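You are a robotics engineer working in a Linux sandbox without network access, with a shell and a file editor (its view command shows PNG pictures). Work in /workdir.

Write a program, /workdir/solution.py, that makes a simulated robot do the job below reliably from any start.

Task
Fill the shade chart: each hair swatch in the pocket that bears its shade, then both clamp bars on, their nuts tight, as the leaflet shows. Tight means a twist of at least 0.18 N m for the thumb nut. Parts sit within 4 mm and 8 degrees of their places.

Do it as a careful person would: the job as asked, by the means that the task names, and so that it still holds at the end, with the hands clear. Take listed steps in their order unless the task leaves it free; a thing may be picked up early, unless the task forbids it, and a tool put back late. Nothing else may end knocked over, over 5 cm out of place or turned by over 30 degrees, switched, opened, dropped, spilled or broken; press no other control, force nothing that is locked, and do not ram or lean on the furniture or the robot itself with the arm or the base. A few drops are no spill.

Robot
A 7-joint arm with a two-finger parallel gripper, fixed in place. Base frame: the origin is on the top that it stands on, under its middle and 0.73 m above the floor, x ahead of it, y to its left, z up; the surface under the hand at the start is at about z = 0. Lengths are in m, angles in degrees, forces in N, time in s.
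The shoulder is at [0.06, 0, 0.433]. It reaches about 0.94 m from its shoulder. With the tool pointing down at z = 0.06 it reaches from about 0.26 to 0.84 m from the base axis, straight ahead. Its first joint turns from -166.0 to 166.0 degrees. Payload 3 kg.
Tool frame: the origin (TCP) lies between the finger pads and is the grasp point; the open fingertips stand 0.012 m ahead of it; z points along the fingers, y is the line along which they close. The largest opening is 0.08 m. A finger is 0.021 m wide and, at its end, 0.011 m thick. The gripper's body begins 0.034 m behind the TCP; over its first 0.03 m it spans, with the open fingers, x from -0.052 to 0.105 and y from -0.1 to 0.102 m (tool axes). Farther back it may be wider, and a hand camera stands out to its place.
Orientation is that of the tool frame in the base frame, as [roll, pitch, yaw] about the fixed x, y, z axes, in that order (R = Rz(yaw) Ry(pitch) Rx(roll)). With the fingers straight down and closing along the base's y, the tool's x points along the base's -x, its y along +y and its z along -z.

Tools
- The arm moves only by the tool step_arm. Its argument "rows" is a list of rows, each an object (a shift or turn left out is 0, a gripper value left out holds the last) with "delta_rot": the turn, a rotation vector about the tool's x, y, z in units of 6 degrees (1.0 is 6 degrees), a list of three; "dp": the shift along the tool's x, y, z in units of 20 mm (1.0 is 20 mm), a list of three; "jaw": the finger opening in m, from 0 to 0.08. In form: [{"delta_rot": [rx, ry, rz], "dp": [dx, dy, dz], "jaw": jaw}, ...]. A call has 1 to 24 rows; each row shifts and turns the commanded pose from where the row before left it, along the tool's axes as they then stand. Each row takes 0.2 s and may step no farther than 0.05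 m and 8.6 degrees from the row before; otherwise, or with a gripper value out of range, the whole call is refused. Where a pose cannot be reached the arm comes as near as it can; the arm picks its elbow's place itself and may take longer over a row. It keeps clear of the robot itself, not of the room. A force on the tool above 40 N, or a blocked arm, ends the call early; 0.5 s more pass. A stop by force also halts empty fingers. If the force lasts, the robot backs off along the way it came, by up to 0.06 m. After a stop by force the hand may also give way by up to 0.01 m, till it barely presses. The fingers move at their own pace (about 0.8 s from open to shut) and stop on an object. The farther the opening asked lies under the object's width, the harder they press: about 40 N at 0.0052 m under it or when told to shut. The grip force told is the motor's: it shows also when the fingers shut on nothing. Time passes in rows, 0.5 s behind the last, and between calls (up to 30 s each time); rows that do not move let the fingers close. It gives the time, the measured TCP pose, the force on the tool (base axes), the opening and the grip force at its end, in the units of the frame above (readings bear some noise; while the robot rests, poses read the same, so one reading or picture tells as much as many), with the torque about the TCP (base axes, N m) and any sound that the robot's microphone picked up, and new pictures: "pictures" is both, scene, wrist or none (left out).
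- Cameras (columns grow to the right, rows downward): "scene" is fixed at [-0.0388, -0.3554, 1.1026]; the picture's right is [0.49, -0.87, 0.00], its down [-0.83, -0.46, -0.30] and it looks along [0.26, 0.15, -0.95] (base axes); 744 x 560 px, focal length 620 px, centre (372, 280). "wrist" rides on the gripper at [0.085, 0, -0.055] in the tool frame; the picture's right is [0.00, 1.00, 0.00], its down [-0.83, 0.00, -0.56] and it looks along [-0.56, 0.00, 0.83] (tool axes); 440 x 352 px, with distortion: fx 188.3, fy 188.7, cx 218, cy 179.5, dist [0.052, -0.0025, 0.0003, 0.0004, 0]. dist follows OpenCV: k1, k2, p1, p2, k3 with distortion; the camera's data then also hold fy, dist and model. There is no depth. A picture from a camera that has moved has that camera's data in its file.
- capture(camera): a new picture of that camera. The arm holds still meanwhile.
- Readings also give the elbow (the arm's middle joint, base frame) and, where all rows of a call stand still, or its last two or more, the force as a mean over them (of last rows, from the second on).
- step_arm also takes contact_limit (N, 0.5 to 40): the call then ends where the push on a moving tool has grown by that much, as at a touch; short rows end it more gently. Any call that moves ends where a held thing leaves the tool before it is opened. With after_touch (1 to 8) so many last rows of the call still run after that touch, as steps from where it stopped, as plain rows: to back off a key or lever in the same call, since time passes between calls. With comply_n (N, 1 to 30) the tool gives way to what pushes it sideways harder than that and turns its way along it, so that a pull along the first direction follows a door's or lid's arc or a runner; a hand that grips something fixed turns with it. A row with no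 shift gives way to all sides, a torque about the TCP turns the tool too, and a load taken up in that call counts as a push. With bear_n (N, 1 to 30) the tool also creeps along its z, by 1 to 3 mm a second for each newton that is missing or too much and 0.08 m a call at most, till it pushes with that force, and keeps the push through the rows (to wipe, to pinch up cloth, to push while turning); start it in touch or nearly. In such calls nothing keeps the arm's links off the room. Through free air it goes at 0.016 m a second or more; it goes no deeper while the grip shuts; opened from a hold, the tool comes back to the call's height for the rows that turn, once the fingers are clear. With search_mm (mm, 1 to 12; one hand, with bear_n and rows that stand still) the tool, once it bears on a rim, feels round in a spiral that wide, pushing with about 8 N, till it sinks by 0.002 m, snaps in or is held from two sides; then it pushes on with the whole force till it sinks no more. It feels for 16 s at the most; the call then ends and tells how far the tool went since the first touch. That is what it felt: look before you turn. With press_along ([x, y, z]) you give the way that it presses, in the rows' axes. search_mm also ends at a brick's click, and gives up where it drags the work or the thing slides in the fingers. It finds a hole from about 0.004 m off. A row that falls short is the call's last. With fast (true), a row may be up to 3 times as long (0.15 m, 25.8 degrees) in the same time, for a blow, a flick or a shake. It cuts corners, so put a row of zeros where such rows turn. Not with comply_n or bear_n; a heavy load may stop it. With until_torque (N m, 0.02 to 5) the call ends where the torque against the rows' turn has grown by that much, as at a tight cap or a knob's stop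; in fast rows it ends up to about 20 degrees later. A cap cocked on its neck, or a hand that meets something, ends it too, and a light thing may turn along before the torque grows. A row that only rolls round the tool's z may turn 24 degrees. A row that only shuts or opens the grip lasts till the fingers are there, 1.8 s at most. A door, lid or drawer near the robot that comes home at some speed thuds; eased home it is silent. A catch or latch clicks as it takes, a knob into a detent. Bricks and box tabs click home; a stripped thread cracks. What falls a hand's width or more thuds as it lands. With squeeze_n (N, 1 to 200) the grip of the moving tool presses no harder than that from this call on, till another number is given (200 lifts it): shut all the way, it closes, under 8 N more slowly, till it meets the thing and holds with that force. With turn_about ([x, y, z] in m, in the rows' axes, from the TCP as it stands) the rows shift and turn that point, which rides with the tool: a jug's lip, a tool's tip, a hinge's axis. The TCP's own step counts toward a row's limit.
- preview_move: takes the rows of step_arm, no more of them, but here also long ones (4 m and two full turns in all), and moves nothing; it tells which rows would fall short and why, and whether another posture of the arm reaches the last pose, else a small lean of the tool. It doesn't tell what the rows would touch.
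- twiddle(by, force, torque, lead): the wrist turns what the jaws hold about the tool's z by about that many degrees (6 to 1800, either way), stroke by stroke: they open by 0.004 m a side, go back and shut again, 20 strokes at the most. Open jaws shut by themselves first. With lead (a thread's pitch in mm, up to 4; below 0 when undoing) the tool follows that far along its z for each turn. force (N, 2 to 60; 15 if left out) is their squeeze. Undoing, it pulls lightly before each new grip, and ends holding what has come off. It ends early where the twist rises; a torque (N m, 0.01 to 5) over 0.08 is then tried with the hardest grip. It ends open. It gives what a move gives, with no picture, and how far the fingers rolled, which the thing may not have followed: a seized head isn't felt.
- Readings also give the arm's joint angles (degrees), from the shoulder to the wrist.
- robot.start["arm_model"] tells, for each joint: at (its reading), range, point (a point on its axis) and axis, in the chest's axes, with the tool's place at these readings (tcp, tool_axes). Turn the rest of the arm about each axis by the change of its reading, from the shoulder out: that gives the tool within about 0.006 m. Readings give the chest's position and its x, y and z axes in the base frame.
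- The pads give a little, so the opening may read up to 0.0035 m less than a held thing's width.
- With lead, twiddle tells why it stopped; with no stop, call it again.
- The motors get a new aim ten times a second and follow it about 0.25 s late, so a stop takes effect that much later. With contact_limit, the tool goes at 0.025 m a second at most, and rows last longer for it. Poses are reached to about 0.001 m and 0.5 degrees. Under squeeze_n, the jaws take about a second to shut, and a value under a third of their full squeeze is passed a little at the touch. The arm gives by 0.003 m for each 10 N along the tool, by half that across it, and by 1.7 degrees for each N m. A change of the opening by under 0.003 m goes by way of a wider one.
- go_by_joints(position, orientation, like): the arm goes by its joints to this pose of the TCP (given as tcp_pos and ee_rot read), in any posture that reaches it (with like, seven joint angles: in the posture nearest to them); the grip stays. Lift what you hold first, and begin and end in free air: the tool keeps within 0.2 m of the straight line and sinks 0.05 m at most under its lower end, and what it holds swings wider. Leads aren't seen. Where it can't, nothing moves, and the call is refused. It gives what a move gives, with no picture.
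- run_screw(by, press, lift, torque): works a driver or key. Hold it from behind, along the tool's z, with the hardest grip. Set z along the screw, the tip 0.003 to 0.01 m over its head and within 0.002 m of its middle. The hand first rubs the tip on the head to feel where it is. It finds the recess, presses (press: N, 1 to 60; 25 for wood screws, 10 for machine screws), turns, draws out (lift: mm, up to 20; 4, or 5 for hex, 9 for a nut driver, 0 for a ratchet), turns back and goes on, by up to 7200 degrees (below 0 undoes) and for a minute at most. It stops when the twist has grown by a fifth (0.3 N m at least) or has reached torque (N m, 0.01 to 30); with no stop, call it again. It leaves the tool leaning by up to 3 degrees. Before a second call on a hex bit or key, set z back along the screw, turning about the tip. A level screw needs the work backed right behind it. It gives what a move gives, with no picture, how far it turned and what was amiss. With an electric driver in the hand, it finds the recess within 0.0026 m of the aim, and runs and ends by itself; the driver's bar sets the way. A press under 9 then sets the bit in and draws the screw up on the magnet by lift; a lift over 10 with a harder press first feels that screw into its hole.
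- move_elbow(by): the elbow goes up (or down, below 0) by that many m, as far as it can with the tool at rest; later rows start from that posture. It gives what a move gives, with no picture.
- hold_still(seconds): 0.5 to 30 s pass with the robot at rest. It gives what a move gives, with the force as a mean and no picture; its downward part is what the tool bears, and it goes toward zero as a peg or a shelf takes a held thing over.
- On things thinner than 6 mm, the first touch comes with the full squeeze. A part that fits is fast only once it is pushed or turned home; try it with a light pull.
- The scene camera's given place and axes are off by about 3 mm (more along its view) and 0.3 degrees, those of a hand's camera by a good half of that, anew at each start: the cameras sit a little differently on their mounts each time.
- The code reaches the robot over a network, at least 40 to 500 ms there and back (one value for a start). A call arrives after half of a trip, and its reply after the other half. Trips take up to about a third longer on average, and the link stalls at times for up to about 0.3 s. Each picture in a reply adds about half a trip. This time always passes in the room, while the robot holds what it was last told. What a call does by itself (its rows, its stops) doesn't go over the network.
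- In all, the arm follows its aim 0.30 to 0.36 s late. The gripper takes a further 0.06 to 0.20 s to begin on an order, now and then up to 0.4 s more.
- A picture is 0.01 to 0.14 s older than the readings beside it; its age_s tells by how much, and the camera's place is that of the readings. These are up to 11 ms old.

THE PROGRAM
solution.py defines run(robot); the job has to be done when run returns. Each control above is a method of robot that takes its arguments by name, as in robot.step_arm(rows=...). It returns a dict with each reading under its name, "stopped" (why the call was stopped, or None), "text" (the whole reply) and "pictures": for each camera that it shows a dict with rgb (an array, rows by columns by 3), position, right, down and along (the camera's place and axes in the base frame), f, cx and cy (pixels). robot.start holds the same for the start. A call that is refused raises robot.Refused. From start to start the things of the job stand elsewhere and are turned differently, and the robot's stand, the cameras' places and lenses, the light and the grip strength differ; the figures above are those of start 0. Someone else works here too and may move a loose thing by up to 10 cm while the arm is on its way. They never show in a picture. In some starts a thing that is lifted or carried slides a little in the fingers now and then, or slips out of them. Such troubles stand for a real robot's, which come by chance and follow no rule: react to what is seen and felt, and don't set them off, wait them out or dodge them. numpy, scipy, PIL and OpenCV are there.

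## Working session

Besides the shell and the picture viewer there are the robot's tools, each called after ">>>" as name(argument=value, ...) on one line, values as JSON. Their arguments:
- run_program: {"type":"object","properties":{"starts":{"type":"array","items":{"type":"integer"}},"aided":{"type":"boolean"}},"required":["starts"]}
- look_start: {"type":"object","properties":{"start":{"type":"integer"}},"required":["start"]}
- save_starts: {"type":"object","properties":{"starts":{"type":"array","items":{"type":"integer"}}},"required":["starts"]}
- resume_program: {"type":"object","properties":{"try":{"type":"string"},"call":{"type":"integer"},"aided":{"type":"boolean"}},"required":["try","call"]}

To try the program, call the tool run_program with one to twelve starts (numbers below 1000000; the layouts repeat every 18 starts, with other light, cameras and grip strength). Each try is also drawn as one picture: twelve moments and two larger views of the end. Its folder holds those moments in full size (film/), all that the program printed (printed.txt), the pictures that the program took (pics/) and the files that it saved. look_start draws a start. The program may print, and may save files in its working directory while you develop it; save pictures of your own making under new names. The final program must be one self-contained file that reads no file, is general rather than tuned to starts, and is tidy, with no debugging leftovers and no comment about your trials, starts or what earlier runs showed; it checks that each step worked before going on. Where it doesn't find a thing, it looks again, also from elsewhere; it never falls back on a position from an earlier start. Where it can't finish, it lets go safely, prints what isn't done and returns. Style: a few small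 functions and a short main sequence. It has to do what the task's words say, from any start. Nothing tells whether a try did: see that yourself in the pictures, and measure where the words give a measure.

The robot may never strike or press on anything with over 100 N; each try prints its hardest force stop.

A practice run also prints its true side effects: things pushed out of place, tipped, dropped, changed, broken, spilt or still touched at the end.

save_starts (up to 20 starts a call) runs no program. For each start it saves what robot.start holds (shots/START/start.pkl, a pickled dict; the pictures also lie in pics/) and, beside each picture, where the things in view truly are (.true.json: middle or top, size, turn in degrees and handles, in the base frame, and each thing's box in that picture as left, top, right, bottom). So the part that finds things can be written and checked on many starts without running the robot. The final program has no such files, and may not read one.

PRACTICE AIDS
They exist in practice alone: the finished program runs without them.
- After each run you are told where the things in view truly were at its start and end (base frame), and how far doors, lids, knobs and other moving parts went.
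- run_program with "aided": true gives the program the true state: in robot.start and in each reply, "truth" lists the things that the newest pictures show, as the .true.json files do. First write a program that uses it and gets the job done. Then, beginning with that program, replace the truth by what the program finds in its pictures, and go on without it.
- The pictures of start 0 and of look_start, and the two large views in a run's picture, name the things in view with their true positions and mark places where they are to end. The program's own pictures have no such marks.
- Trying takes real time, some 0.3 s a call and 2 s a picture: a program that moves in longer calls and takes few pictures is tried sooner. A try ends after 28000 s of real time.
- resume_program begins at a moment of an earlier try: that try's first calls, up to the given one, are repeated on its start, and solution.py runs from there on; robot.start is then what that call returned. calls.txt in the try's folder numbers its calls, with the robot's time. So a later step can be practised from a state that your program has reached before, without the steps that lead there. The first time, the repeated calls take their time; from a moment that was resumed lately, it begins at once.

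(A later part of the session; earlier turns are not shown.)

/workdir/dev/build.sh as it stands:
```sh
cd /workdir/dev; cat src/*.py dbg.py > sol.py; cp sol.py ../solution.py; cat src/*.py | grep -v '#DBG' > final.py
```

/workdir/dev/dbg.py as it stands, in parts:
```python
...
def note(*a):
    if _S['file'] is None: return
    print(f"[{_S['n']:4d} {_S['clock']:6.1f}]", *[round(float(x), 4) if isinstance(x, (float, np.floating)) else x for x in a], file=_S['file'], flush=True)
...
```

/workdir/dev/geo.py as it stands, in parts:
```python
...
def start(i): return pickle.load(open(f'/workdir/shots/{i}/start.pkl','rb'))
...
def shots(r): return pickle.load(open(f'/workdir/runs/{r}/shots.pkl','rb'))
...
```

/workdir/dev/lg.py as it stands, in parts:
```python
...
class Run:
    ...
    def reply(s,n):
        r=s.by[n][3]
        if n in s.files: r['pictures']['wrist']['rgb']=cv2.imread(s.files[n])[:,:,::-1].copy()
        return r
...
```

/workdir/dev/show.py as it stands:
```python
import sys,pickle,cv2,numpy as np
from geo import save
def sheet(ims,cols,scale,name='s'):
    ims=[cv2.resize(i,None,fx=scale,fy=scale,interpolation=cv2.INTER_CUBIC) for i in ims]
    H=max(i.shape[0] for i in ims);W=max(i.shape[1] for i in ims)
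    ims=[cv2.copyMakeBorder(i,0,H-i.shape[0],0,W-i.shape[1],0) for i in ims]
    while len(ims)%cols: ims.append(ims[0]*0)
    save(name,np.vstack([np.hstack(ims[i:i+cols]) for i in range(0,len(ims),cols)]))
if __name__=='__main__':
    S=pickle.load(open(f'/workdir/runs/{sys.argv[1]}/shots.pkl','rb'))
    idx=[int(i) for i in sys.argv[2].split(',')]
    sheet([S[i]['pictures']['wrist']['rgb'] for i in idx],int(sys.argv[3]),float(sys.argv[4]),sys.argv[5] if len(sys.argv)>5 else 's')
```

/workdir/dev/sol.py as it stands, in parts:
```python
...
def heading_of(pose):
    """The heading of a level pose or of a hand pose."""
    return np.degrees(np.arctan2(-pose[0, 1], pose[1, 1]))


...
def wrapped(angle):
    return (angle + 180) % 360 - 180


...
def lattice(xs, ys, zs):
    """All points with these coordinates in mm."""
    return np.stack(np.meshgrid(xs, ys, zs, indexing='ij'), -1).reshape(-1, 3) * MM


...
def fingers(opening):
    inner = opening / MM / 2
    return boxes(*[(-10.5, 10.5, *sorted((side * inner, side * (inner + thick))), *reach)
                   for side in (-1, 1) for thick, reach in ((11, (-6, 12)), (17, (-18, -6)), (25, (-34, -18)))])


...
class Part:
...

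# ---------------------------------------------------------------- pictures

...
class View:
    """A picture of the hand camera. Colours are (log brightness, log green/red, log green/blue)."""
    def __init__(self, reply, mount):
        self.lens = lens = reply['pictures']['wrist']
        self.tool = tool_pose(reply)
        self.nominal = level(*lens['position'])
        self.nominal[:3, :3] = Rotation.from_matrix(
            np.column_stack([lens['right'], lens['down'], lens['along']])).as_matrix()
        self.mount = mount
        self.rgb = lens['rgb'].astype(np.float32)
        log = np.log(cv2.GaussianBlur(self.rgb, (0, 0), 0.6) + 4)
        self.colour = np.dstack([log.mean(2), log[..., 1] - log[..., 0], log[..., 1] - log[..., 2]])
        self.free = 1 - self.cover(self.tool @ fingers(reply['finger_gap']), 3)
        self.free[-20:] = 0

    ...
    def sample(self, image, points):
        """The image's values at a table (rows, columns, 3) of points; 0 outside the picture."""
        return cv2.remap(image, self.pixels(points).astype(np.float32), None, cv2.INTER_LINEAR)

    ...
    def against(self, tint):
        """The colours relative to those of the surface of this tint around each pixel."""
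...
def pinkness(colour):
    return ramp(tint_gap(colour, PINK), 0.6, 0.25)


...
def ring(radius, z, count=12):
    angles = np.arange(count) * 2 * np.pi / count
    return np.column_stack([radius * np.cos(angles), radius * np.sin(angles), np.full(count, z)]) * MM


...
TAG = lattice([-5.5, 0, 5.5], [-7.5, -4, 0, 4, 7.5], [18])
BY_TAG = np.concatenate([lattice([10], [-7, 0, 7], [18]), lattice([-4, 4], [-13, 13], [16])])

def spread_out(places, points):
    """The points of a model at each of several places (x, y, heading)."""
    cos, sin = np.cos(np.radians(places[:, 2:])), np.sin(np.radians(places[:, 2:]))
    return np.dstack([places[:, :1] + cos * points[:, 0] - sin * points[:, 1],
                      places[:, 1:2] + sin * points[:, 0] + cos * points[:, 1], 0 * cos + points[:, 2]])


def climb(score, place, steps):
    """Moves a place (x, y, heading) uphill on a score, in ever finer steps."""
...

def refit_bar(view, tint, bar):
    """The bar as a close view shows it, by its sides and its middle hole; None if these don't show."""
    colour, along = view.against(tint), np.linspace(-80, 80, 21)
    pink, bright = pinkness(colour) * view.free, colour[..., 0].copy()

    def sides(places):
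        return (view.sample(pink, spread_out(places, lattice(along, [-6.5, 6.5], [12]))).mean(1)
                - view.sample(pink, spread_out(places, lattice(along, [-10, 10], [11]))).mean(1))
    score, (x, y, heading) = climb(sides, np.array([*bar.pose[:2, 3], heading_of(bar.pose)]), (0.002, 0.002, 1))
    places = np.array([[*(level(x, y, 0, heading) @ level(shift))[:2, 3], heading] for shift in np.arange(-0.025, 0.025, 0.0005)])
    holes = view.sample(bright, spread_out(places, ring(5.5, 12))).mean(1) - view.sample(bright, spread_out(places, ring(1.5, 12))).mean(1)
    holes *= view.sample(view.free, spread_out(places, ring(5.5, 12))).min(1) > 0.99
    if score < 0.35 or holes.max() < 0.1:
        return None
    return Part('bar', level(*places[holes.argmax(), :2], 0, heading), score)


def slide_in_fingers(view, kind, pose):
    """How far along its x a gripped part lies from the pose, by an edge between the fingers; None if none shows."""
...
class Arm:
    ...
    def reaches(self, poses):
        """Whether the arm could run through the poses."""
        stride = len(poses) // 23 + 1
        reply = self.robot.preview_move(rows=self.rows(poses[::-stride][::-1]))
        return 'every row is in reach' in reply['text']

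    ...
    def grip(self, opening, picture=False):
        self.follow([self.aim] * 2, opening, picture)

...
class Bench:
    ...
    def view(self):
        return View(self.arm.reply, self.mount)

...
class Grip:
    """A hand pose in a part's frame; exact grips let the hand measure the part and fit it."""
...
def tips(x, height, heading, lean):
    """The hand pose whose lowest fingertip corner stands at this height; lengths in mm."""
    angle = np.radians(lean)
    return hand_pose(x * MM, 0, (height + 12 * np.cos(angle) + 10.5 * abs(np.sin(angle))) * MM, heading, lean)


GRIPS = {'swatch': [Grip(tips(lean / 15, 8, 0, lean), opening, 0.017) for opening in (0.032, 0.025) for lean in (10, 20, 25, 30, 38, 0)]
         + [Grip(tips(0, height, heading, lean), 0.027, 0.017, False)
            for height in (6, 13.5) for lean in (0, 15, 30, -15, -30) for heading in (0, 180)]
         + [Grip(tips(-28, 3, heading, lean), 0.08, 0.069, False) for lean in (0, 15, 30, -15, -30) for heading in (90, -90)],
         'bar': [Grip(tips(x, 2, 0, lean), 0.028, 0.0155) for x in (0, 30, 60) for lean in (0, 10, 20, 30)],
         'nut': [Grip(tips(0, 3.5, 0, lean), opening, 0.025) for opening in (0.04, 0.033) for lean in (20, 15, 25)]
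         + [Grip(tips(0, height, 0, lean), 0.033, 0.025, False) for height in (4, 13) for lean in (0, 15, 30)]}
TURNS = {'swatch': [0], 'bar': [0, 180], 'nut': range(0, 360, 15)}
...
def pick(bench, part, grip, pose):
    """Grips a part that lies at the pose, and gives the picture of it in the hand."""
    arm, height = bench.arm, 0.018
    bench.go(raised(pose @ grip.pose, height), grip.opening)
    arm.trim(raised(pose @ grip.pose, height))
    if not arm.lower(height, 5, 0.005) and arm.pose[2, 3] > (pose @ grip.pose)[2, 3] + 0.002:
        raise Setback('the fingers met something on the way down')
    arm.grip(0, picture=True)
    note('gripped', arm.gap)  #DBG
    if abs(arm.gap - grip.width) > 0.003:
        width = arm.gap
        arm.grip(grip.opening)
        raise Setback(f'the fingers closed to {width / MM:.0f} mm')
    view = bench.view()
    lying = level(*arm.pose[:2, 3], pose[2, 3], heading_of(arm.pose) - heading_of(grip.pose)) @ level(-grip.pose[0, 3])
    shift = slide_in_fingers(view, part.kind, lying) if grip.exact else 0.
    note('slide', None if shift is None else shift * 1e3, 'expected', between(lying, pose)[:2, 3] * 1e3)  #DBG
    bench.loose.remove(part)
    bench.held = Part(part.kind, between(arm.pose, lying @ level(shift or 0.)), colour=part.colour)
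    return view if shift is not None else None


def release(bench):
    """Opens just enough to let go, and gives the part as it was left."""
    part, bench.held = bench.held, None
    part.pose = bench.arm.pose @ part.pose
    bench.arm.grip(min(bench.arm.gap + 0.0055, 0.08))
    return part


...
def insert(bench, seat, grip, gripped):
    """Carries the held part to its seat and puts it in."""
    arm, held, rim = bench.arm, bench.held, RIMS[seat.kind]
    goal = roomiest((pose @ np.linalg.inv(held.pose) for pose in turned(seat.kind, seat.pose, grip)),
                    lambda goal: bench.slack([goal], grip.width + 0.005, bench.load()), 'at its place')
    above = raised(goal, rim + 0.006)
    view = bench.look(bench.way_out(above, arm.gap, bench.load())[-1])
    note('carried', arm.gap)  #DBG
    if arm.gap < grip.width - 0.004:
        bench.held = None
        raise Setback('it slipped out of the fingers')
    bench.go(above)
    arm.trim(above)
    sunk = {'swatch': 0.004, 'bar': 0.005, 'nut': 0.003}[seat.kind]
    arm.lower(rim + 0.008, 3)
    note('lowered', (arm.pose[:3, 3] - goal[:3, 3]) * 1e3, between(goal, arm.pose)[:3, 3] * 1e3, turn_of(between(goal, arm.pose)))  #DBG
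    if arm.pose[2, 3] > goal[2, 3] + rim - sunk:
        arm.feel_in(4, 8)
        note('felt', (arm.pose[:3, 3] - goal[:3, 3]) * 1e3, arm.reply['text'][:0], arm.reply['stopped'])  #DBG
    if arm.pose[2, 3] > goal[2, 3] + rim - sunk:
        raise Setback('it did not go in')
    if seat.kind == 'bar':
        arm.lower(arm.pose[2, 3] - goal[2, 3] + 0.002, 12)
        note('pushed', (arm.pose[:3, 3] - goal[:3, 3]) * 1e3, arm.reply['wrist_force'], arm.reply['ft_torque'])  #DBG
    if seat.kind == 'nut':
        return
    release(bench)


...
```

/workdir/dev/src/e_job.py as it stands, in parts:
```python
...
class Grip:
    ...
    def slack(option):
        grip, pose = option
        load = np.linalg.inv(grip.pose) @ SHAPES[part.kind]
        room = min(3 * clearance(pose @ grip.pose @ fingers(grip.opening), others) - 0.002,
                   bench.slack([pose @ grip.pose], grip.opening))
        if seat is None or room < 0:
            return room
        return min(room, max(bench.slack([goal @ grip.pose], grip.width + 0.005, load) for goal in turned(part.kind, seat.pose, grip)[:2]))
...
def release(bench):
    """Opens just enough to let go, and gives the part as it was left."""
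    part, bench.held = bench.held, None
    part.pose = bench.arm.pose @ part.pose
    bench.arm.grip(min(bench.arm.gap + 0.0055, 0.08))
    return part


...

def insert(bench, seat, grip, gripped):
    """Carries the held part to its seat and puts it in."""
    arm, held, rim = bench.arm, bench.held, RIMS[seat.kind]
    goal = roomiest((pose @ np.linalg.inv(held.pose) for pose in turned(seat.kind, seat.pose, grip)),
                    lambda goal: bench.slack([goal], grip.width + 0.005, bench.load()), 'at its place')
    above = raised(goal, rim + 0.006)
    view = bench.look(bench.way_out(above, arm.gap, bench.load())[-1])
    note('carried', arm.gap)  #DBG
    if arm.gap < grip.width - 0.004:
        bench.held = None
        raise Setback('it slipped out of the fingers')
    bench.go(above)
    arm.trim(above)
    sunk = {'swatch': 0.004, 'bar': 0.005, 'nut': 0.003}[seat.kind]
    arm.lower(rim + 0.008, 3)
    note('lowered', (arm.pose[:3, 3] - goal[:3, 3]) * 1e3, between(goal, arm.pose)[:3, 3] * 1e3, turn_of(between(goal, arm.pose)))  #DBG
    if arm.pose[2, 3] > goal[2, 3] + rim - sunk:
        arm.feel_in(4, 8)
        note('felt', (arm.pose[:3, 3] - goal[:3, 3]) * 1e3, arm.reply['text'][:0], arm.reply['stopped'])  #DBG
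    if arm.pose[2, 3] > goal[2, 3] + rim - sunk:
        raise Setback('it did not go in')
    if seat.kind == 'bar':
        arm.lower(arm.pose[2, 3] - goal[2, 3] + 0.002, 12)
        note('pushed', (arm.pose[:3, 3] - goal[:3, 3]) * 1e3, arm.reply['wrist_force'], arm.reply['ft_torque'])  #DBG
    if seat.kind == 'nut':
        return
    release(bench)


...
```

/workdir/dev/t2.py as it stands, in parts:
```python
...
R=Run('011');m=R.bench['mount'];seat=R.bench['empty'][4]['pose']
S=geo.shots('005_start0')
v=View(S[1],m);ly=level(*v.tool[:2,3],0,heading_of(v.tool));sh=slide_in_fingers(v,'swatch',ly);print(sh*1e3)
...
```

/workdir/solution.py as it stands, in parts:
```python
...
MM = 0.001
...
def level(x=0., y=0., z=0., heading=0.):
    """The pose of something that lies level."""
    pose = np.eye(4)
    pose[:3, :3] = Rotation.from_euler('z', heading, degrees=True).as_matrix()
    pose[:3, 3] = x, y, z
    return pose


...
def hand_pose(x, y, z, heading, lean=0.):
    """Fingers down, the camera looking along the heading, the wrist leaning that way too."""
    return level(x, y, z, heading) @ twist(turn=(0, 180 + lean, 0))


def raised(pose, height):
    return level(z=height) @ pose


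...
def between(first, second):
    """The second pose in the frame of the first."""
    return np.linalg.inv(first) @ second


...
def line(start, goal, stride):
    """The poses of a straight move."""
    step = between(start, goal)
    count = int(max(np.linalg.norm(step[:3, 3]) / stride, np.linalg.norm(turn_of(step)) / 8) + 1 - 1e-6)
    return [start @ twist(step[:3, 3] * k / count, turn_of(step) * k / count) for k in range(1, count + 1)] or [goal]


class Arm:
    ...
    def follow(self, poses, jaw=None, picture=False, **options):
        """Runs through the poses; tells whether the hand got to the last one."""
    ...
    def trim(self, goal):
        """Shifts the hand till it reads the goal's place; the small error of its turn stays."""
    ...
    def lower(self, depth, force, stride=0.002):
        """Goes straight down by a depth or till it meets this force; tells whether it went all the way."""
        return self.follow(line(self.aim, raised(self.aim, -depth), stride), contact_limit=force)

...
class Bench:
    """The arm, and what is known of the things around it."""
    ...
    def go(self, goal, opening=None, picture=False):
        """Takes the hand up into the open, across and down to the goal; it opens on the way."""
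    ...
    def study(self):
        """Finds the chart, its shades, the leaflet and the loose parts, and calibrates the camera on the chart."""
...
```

View /workdir/dev/s1.png

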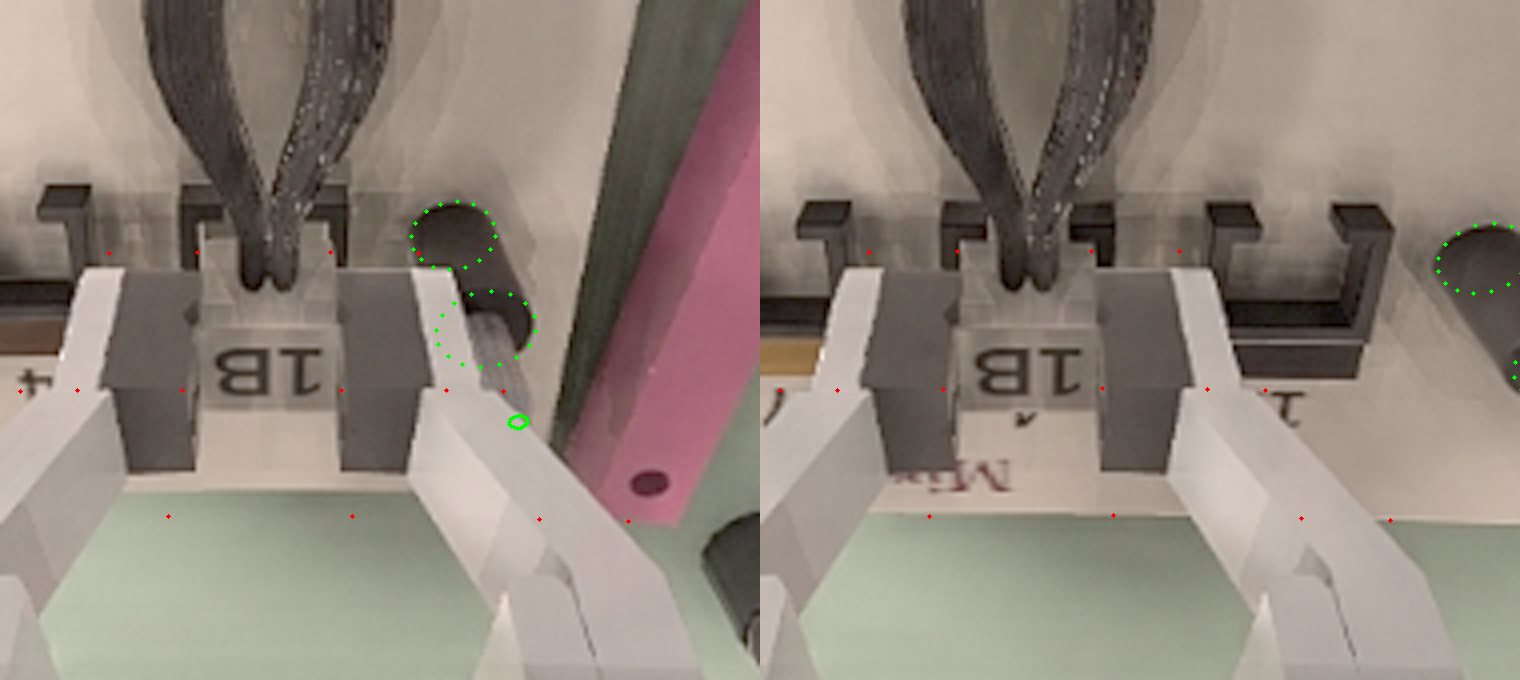

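```bash
cd /workdir/dev; cat > x5.py <<'E'

def run(robot):
    bench = Bench(robot); bench.study(); arm = bench.arm
    chart = bench.empty[0].pose @ level(-.0525, -.114, -.01)
    def probe(u, v, d, top, low, lean=0, dx=0):
        g = chart @ hand_pose((u + dx) * MM, (v - d) * MM, top, 0, lean)
        arm.follow(line(arm.aim, raised(arm.aim, top - arm.aim[2, 3]), .02) + [g] * 2); arm.trim(g)
        ok = arm.lower(top - low, 2.5, .004)
        if not ok: arm.follow([raised(arm.aim, -.0015)] * 3)
        p = between(chart, arm.pose); Rm = chart[:3, :3]
        note('probe', v, lean, dx, 'd %.1f z %.1f' % (v - p[1, 3] * 1e3, p[2, 3] * 1e3), ok, 'F', (np.array(arm.reply.get('mean force', arm.reply['wrist_force'])) @ Rm).round(1), 'T', np.array(arm.reply['ft_torque']) @ Rm)
    k = round(robot.start['tcp_pos'][0] * 1e4)
    if abs(robot.start['tcp_pos'][0] - .4838) < 2e-4:
        bench.go(chart @ hand_pose(.0525, -.02, .075, 0, 0), .017)
        for d in (16, 20, 22, 23, 24, 25, 26, 27, 28, 29, 30, 32, 34, 36, 38): probe(52.5, 0, d, .072, .031)
    else:
        bench.go(chart @ hand_pose(.0525, .114, .075, 0, 0), .017)
        for d in (18, 24, 26, 27, 28, 29, 30, 31, 32, 33): probe(52.5, 143.5, d, .06, .029)
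        for dx in (-12, -8, 8, 12): probe(52.5, 143.5, 29.5, .06, .029, 0, dx)
        for lean in (10, 20, 30): probe(52.5, 143.5, 29.5, .06, .031, lean)
    arm.follow(line(arm.aim, raised(arm.aim, .05), .02))
E
cat src/*.py x5.py dbg.py > ../solution.py
```

```text
(no output)
```

>>> run_program(starts=[0,4])

```text
start 0: the program ran to its end; ended at 197 s after 104 calls; force stops 0; side effects: none; picture: runs/014_start0/film.png
truly, at the start (base frame, m): black hair swatch middle [0.376, 0.142, 0.009], turned -85.0 degrees; brown hair swatch middle [0.427, -0.365, 0.009], turned -110.0 degrees; gold hair swatch middle [0.24, 0.251, 0.009], turned -122.0 degrees; cream hair swatch middle [0.117, -0.306, 0.009], turned -91.0 degrees; grey hair swatch middle [0.285, -0.54, 0.009], turned -79.0 degrees; orange hair swatch middle [0.4, 0.227, 0.009], turned -93.0 degrees; red hair swatch middle [0.064, -0.451, 0.009], turned -108.0 degrees; purple hair swatch middle [0.253, -0.359, 0.009], turned -81.0 degrees; blue hair swatch middle [0.437, 0.305, 0.009], turned -97.0 degrees; green hair swatch middle [0.2, -0.418, 0.009], turned -119.0 degrees; clamp bar middle [0.35, 0.107, 0.006], turned -3.0 degrees; clamp bar middle [0.279, -0.31, 0.006], turned -10.0 degrees; thumb nut middle [0.5, 0.17, 0.009], turned -96.0 degrees; thumb nut middle [0.353, -0.465, 0.009], turned -70.0 degrees; leaflet middle [0.593, -0.145, 0.133], turned -100.0 degrees
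truly, at the end (base frame, m): black hair swatch middle [0.376, 0.142, 0.009], turned -85.0 degrees; brown hair swatch middle [0.427, -0.365, 0.009], turned -110.0 degrees; cream hair swatch middle [0.117, -0.306, 0.009], turned -91.0 degrees; grey hair swatch middle [0.285, -0.54, 0.009], turned -79.0 degrees; orange hair swatch middle [0.4, 0.227, 0.009], turned -93.0 degrees; red hair swatch middle [0.064, -0.451, 0.009], turned -108.0 degrees; pink hair swatch middle [0.184, 0.129, 0.009], turned -81.0 degrees; purple hair swatch middle [0.253, -0.359, 0.009], turned -81.0 degrees; green hair swatch middle [0.2, -0.418, 0.009], turned -119.0 degrees; clamp bar middle [0.35, 0.107, 0.006], turned -3.0 degrees; clamp bar middle [0.279, -0.31, 0.006], turned -10.0 degrees; thumb nut middle [0.353, -0.465, 0.009], turned -70.0 degrees; leaflet middle [0.593, -0.145, 0.133], turned -100.0 degrees

start 4: the program ran to its end; ended at 179 s after 102 calls; force stops 0; side effects: none; picture: runs/014_start4/film.png
truly, at the start (base frame, m): black hair swatch middle [0.432, 0.143, 0.009], turned -117.0 degrees; brown hair swatch middle [0.328, -0.355, 0.009], turned -77.0 degrees; cream hair swatch middle [0.128, -0.262, 0.009], turned -83.0 degrees; grey hair swatch middle [0.331, -0.538, 0.009], turned -69.0 degrees; orange hair swatch middle [0.489, 0.168, 0.009], turned -118.0 degrees; red hair swatch middle [0.235, -0.508, 0.009], turned -93.0 degrees; pink hair swatch middle [0.308, 0.149, 0.009], turned -100.0 degrees; purple hair swatch middle [0.287, -0.446, 0.009], turned -101.0 degrees; blue hair swatch middle [0.409, 0.248, 0.009], turned -134.0 degrees; green hair swatch middle [0.17, -0.411, 0.009], turned -57.0 degrees; clamp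 bar middle [0.307, 0.111, 0.006], turned -18.0 degrees; clamp bar middle [0.28, -0.31, 0.006], turned -10.0 degrees; thumb nut middle [0.484, 0.096, 0.009], turned -139.0 degrees; thumb nut middle [0.423, -0.403, 0.009], turned -113.0 degrees; leaflet middle [0.593, -0.145, 0.133], turned -100.0 degrees
truly, at the end (base frame, m): black hair swatch middle [0.432, 0.143, 0.009], turned -117.0 degrees; brown hair swatch middle [0.328, -0.355, 0.009], turned -77.0 degrees; cream hair swatch middle [0.128, -0.262, 0.009], turned -83.0 degrees; grey hair swatch middle [0.331, -0.538, 0.009], turned -69.0 degrees; orange hair swatch middle [0.489, 0.168, 0.009], turned -118.0 degrees; red hair swatch middle [0.235, -0.508, 0.009], turned -93.0 degrees; pink hair swatch middle [0.308, 0.149, 0.009], turned -100.0 degrees; purple hair swatch middle [0.287, -0.446, 0.009], turned -101.0 degrees; blue hair swatch middle [0.409, 0.248, 0.009], turned -134.0 degrees; green hair swatch middle [0.17, -0.411, 0.009], turned -57.0 degrees; clamp bar middle [0.307, 0.111, 0.006], turned -18.0 degrees; clamp bar middle [0.28, -0.31, 0.006], turned -10.0 degrees; thumb nut middle [0.484, 0.096, 0.009], turned -139.0 degrees; thumb nut middle [0.423, -0.403, 0.009], turned -113.0 degrees; leaflet middle [0.593, -0.145, 0.133], turned -100.0 degrees
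)(**k)
             ~~~~~~~~~~~~~~~~~~~~~~^^^^^
    return self._answer()
           ~~~~~~~~~~~~^^
Refused: row 3 steps farther than a row can; nothing moved
```

```bash
cd /workdir/runs; for d in 014*; do echo $d; grep -E "probe|END|SETB|Error" $d/log.txt | cut -c15-150; done
```

```text
014_start0
probe 0 0 0 d 16.2 z 64.6 False F [-0.5 -0.   3.2] T [0.06 0.01 0.04]
probe 0 0 0 d 20.0 z 64.4 False F [-1.  -0.3  5.7] T [ 0.14 -0.02 -0.01]
probe 0 0 0 d 21.3 z 64.6 False F [-0.4  0.1  3.2] T [ 0.06  0.   -0.01]
probe 0 0 0 d 22.5 z 64.7 False F [-0.8  0.   3.3] T [ 0.03 -0.02 -0.02]
probe 0 0 0 d 24.5 z 48.7 False F [-0.7  0.   5.7] T [ 0.11 -0.01  0.02]
probe 0 0 0 d 25.2 z 48.5 False F [-1.6 -1.   3.6] T [ 0.08 -0.02  0.05]
probe 0 0 0 d 25.6 z 48.6 False F [-0.3 -0.1  3.2] T [ 0.09 -0.02  0.06]
probe 0 0 0 d 27.1 z 48.6 False F [-0.6 -0.1  3. ] T [0.1  0.01 0.03]
probe 0 0 0 d 27.8 z 48.4 False F [-0.4 -0.2  3.1] T [0.06 0.02 0.02]
probe 0 0 0 d 28.9 z 48.7 False F [-1.1 -0.4  5.5] T [0.18 0.04 0.05]
probe 0 0 0 d 29.6 z 48.4 False F [-0.3 -0.1  2.9] T [ 0.12 -0.02  0.02]
probe 0 0 0 d 32.5 z 48.3 False F [-1.1 -0.2  3.3] T [ 0.1  -0.    0.03]
probe 0 0 0 d 33.7 z 48.2 False F [-0.4 -0.9  3.1] T [ 0.06 -0.02  0.05]
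probe 0 0 0 d 36.2 z 31.3 True F [ 0.3 -0.4 -0.1] T [ 0.   -0.01  0.01]
probe 0 0 0 d 38.7 z 32.0 True F [ 0.1 -0.4  0.2] T [0.02 0.03 0.01]
END real 140.6024 cpu 14.6143
014_start4
probe 143.5 0 0 d 18.3 z 54.6 False F [-0.9 -0.5  3.1] T [ 0.08  0.02 -0.02]
probe 143.5 0 0 d 24.3 z 40.5 False F [-2.7  0.3  5.7] T [0.11 0.03 0.03]
probe 143.5 0 0 d 25.8 z 40.5 False F [-0.5 -0.5  2.8] T [ 0.06  0.03 -0.01]
probe 143.5 0 0 d 27.2 z 40.4 False F [-0.7 -0.6  3.1] T [0.08 0.02 0.01]
probe 143.5 0 0 d 28.4 z 38.8 False F [-0.7 -0.   3. ] T [ 0.07 -0.02  0.01]
probe 143.5 0 0 d 28.5 z 38.5 False F [-0.7 -0.5  2.7] T [ 0.1   0.02 -0.01]
probe 143.5 0 0 d 30.2 z 38.5 False F [-1.4 -0.1  5.6] T [ 0.19 -0.02  0.03]
probe 143.5 0 0 d 30.6 z 38.4 False F [ 0.1 -0.5  4.6] T [ 0.14 -0.02 -0.01]
probe 143.5 0 0 d 31.9 z 38.6 False F [-0.5  0.8  4.6] T [ 0.13  0.01 -0.04]
probe 143.5 0 0 d 32.7 z 38.7 False F [-0.7 -0.9  2.8] T [ 0.11 -0.02  0.02]
probe 143.5 0 -12 d 29.7 z 29.8 False F [-2.2  0.2  0.7] T [-0.   -0.04  0.12]
probe 143.5 0 -8 d 29.2 z 38.7 False F [-0.9 -0.3  3.2] T [ 0.03 -0.03  0.02]
probe 143.5 0 8 d 30.5 z 38.3 False F [-0.7 -0.2  2.8] T [0.08 0.04 0.03]
probe 143.5 0 12 d 28.7 z 38.6 False F [-0.6 -0.6  2.9] T [ 0.05 -0.    0.01]
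n (10, 20, 30): probe(52.5, 143.5, 29.5, .06, .031, lean)
on.py", line 990, in probe
END real 135.5064 cpu 14.2012
```

```bash
cd /workdir/dev; python - <<'E'
s=open('src/a_model.py').read()
s=s.replace("((11, (-6, 12)), (17, (-18, -6)), (25, (-34, -18)))","((13, (-4, 12)), (25, (-34, -4)))")
open('src/a_model.py','w').write(s)
s=open('src/b_vision.py').read()
s=s[:s.index("def refit_bar")]+'''def slide(view, colour, kind, pose, reach):
    """How far along its x a part lies from the pose, by the tag's or nut's far edge or the bar's hole; else None."""
    if kind == 'swatch':
        image, inside, outside = -colour[..., 1], *(lattice([x], np.linspace(-6, 6, 25), [18]) for x in (6.2, 7.8))
    elif kind == 'nut':
        image, inside, outside = -colour[..., 0], *(np.roll(ring(radius, 18, 72), 6, 0)[:13] for radius in (12.3, 13.7))
    else:
        image, inside, outside = -colour[..., 0], *(ring(radius, 12, 24) for radius in (2.4, 4.3))
    shifts = np.arange(-reach, reach, 0.0001)
    places = np.column_stack([pose[:2, 3] + shifts[:, None] * pose[:2, 0], np.full(len(shifts), heading_of(pose))])
    inside, outside = (spread_out(places, points + (0, 0, pose[2, 3])) for points in (inside, outside))
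    step = gaussian_filter1d((view.sample(image, inside) - view.sample(image, outside)).mean(1), 3)
    step *= view.sample(view.free, outside).min(1) > 0.99
    note('step', kind, step.max())  #DBG
    return shifts[step.argmax()] if step.max() > 0.04 and 0 < step.argmax() < len(shifts) - 1 else None


def refit_bar(view, tint, bar):
    """The bar as a close view shows it, by its sides and its middle hole; None if these don't show."""
    colour, along = view.against(tint), np.linspace(-80, 80, 21)
    pink = pinkness(colour) * view.free

    def sides(places):
        return (view.sample(pink, spread_out(places, lattice(along, [-6.5, 6.5], [12]))).mean(1)
                - view.sample(pink, spread_out(places, lattice(along, [-10, 10], [11]))).mean(1))
    score, (x, y, heading) = climb(sides, np.array([*bar.pose[:2, 3], heading_of(bar.pose)]), (0.002, 0.002, 1))
    shift = slide(view, view.colour, 'bar', level(x, y, 0, heading), 0.025) if score > 0.35 else None
    return None if shift is None else Part('bar', level(x, y, 0, heading) @ level(shift), score)
'''
s=s.replace("BY_TAG = np.concatenate([lattice([10], [-7, 0, 7], [18]), lattice([-4, 4], [-13, 13], [16])])","BY_TAG = np.concatenate([lattice([9], [-7, 0, 7], [18]), lattice([-4, 4], [-12, 12], [17])])")
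open('src/b_vision.py','w').write(s)
s=open('src/e_job.py').read()
s=s.replace("[Grip(tips(lean / 15, 8, 0, lean), opening, 0.017) for opening in (0.032, 0.025) for lean in (10, 20, 25, 30, 38, 0)]",
"[Grip(tips(x, height, 0, lean), opening, 0.018) for opening in (0.03, 0.024)\n                    for lean, x, height in ((20, 12.3, 5.2), (25, 11.6, 5.5), (30, 11, 6), (10, 13.3, 5.8), (38, 9.6, 7.5))]")
s=s.replace("0.027, 0.017, False","0.025, 0.018, False").replace("0.08, 0.069","0.08, 0.07").replace("0.028, 0.0155","0.028, 0.016").replace("opening, 0.025) for opening in (0.04","opening, 0.026) for opening in (0.04").replace("0.033, 0.025, False","0.033, 0.026, False")
s=s.replace("abs(arm.gap - grip.width) > 0.003","abs(arm.gap - grip.width + 0.001) > 0.003")
s=s.replace("slide_in_fingers(view, part.kind, lying) if","slide(view, view.colour, part.kind, lying, 0.004) if")
s=s.replace("min(bench.arm.gap + 0.0055, 0.08)","min(bench.arm.gap + 0.0045, 0.08)")
s=s.replace("arm.gap < grip.width - 0.004","arm.gap < grip.width - 0.005")
open('src/e_job.py','w').write(s)
E
sh build.sh; cat > t4.py <<'E'
from sol import *
import sol
from lg import Run
sol.note=lambda *a:print(*a,end=' ')
for name,ns in (('011',(35,57,79,99,116,138,159,177)),('013',(35,)),('012_start1',None),('012_start0',None)):
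    R=Run(name);m=R.bench['mount']
    if ns is None: ns=[n for n in R.files if .015<R.by[n][3]['finger_gap']<.019 and R.by[n][3]['tcp_pos'][2]<.026]
    for n in ns:
        v=View(R.reply(n),m);ly=level(*v.tool[:2,3],0,heading_of(v.tool))@level(-.00067)
        print(name,n,slide(v,v.colour,'swatch',ly,.004)*1e3)
import geo
m=Run('011').bench['mount'];S=geo.shots('005_start0')
for n,k in ((1,'swatch'),(10,'bar'),(19,'nut')):
    v=View(S[n],m);ly=level(*v.tool[:2,3],0,heading_of(v.tool));s=slide(v,v.colour,k,ly,.004);print(k,s,(ly@level(s))[:2,3])
E
python t4.py
```

```text
step swatch 0.0 Traceback (most recent call last):
  File "/workdir/dev/t4.py", line 10, in <module>
    print(name,n,slide(v,v.colour,'swatch',ly,.004)*1e3)
                 ~~~~~~~~~~~~~~~~~~~~~~~~~~~~~~~~~~^~~~
TypeError: unsupported operand type(s) for *: 'NoneType' and 'float'
```

```bash
cd /workdir/dev; sed -i 's/step \*= view.sample(view.free, outside).min(1) > 0.99/step *= view.sample(view.free, outside).mean(1) > 0.5/' src/b_vision.py; sh build.sh; python t4.py
```

```text
step swatch 0.084332705 011 35 2.8999999999999875
step swatch 0.10118074 011 57 1.3999999999999906
step swatch 0.109771304 011 79 -0.7000000000000057
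step swatch 0.10148609 011 99 1.5999999999999903
step swatch 0.08957031 011 116 2.2999999999999896
step swatch 0.10256341 011 138 1.6999999999999897
step swatch 0.09745002 011 159 0.4999999999999918
step swatch 0.09897788 011 177 1.79999999999999
step swatch 0.08817537 013 35 1.5999999999999903
step swatch 0.032205634 Traceback (most recent call last):
  File "/workdir/dev/t4.py", line 10, in <module>
    print(name,n,slide(v,v.colour,'swatch',ly,.004)*1e3)
                 ~~~~~~~~~~~~~~~~~~~~~~~~~~~~~~~~~~^~~~
TypeError: unsupported operand type(s) for *: 'NoneType' and 'float'
```

```bash
cd /workdir/dev; sed -i "s/slide(v,v.colour,'swatch',ly,.004)\*1e3/slide(v,v.colour,'swatch',ly,.004)/" t4.py; python t4.py | tail -9; grep -E "gripped|seen|grip " ../runs/012_start1/log.txt
```

```text
step swatch 0.09745002 011 159 0.0004999999999999918
step swatch 0.09897788 011 177 0.00179999999999999
step swatch 0.08817537 013 35 0.0015999999999999903
step swatch 0.032205634 012_start1 35 None
step swatch 0.10202487 012_start1 49 0.0009999999999999913
step swatch 0.048739452 012_start0 55 0.001499999999999991
step swatch 0.07306543 swatch 0.0009999999999999913 [ 0.31 -0.53]
step bar 0.24853337 bar 0.0019999999999999896 [ 0.28 -0.31]
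step nut 0.2173613 nut 0.000599999999999992 [ 0.35 -0.46]
[  28   70.2] seen swatch [389.51 119.37] -22.5 0.8154 None
[  35   85.6] gripped 0.0168
[  42  104.4] seen swatch [299.51 241.36] 46.5 0.9572 None
[  42  104.4] grip 0 10.0 0.032
[  49  116.1] gripped 0.0168
    insert(bench, seat, grip, gripped)
```

```bash
cd /workdir/dev; cat > t5.py <<'E'
from sol import *
from lg import Run
from show import sheet
import geo
ims=[]
S=geo.shots('005_start0')
for r in (Run('012_start1').reply(35),Run('012_start0').reply(55),Run('012_start1').reply(49),Run('013').reply(35),S[19],S[10]):
    im=r['pictures']['wrist']['rgb'][190:300,165:265];ims.append((np.clip(im/np.percentile(im,90),0,1)*255).astype(np.uint8));print(im[70:76,48:52].mean(1).round().tolist())
sheet(ims,3,4.5,'s1')
E
python t5.py
```

```text
[[50.0, 50.0, 47.0], [52.0, 51.0, 50.0], [48.0, 47.0, 45.0], [38.0, 38.0, 36.0], [30.0, 31.0, 28.0], [27.0, 28.0, 25.0]]
[[58.0, 58.0, 50.0], [58.0, 58.0, 50.0], [58.0, 57.0, 48.0], [62.0, 61.0, 52.0], [54.0, 54.0, 45.0], [46.0, 47.0, 38.0]]
[[60.0, 56.0, 49.0], [59.0, 55.0, 48.0], [55.0, 53.0, 46.0], [26.0, 27.0, 20.0], [28.0, 30.0, 24.0], [28.0, 31.0, 24.0]]
[[48.0, 41.0, 36.0], [49.0, 43.0, 38.0], [36.0, 32.0, 26.0], [28.0, 23.0, 18.0], [42.0, 36.0, 31.0], [47.0, 40.0, 36.0]]
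[[32.0, 30.0, 27.0], [32.0, 30.0, 27.0], [32.0, 29.0, 27.0], [32.0, 30.0, 27.0], [32.0, 30.0, 27.0], [32.0, 30.0, 27.0]]
[[68.0, 26.0, 38.0], [75.0, 35.0, 46.0], [79.0, 40.0, 48.0], [79.0, 40.0, 48.0], [80.0, 40.0, 49.0], [81.0, 42.0, 49.0]]
```

View /workdir/dev/s1.png

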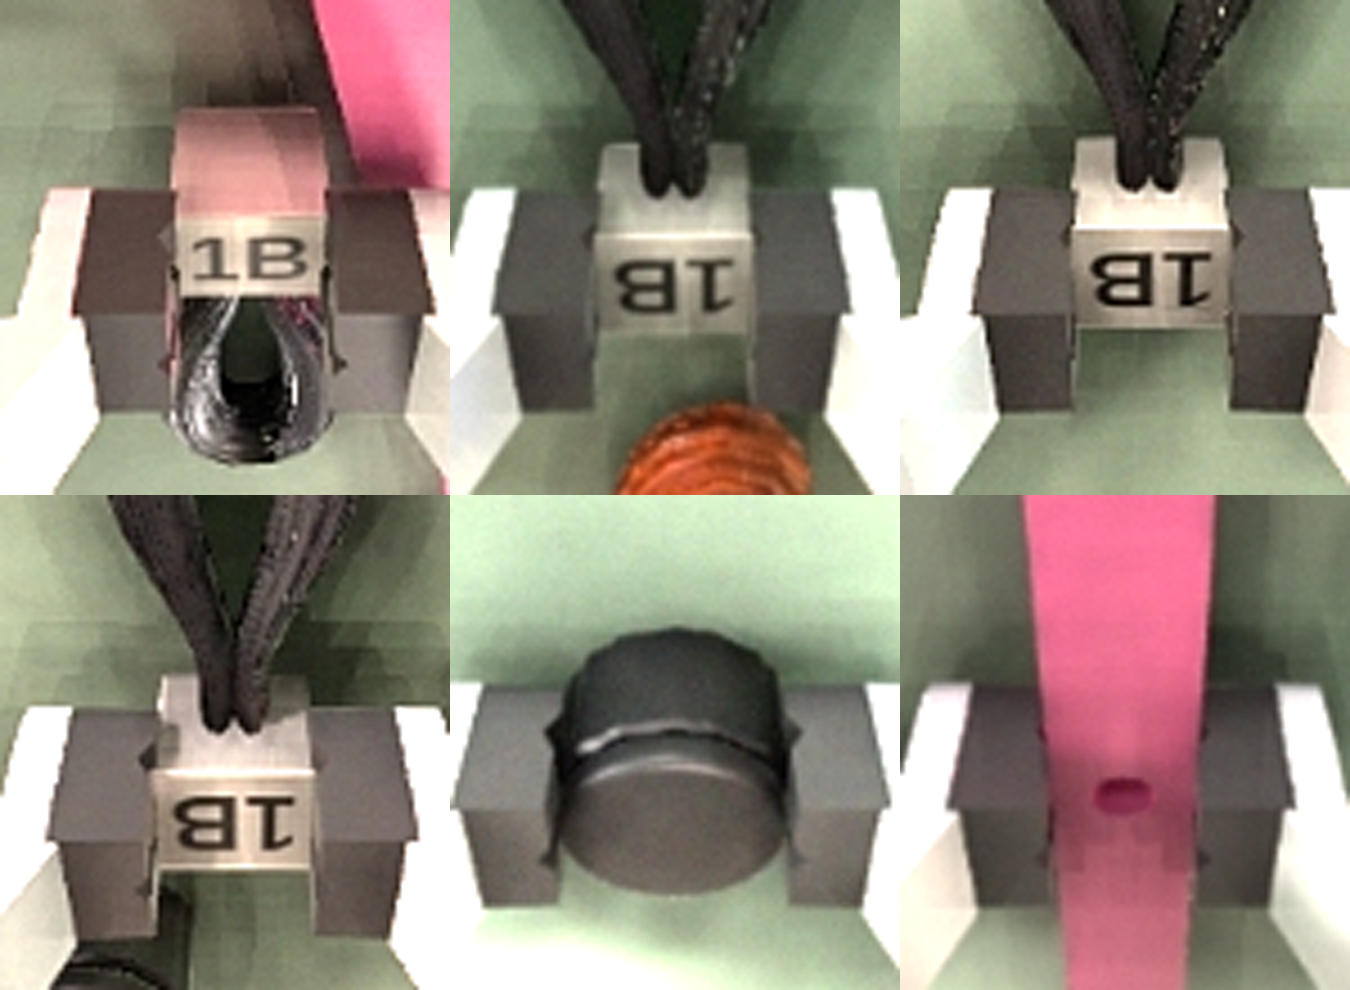

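```bash
cd /workdir/dev; python - <<'E'
s=open('src/b_vision.py').read()
s=s.replace("for x in (6.2, 7.8))","for x in (6.5, 8.1))")
open('src/b_vision.py','w').write(s)
s=open('src/e_job.py').read()
s=s.replace('''    if seat.kind == 'nut':
        return
    release(bench)
''','''    if seat.kind == 'nut':
        tighten(bench, seat)
    release(bench)
''')
s=s.replace('''def insert(bench''','''def tighten(bench, seat):
    """Screws the held nut down its stud, by strokes about the stud's axis."""
    arm, grip = bench.arm, np.linalg.inv(bench.held.pose)
    now = heading_of(arm.aim @ bench.held.pose)
    height = arm.pose[2, 3] - (seat.pose @ grip)[2, 3]

    def arc(first, last, step=8, z=0.):
        count = int(abs(last - first) / step) + 1
        return [level(*seat.pose[:3, 3] + (0, 0, z), now + angle) @ grip for angle in np.linspace(first, last, count + 1)[1:]]

    def limit(way):
        return way * max(itertools.takewhile(lambda angle: not angle or bench.slack(arc(0, way * angle, 90)[-1:], 0.036) > 0.002, range(0, 91, 5)))
    first, last = limit(1), limit(-1)
    note('range', first, last, height, arm.reaches(arc(0, first) + arc(first, last)))  #DBG

    def state(what):  #DBG
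        r = arm.reply  #DBG
        note(what, round(wrapped(heading_of(arm.pose @ bench.held.pose) - now), 1), between(seat.pose, arm.pose @ bench.held.pose)[:3, 3] * 1e3, r['wrist_force'], r['ft_torque'], arm.gap, r['gripper_force'], (r['stopped'] or '')[:50])  #DBG
    arm.follow(arc(0, last, z=height - 0.001), until_torque=0.15)
    state('first')  #DBG
    for stroke in range(int(3600 / (first - last))):
        arm.grip(0.034)
        arm.follow(arc(last, first, 20, 0.001), fast=True)
        arm.follow([arm.aim] * 2, 0, stroke % 4 == 0, squeeze_n=12)
        state('shut')  #DBG
        if not arm.follow(arc(first, last, z=0.001), until_torque=0.12):
            break
        state('turned')  #DBG
    state('stopped')  #DBG
    for _ in range(3):
        here = wrapped(heading_of(arm.aim @ bench.held.pose) - now)
        arm.grip(0.034)
        arm.follow(arc(here, first, 8, 0.001))
        arm.follow([arm.aim] * 2, 0, True, squeeze_n=200)
        state('shut')  #DBG
        arm.follow(arc(first, first - 36, 1.5, 0.001)[:24], until_torque=0.27)
        state('tight')  #DBG


def insert(bench''')
s=s.replace('''        if seat.kind == 'nut':
            break
''','')
open('src/e_job.py','w').write(s)
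E
sh build.sh
```

```text
(no output)
```

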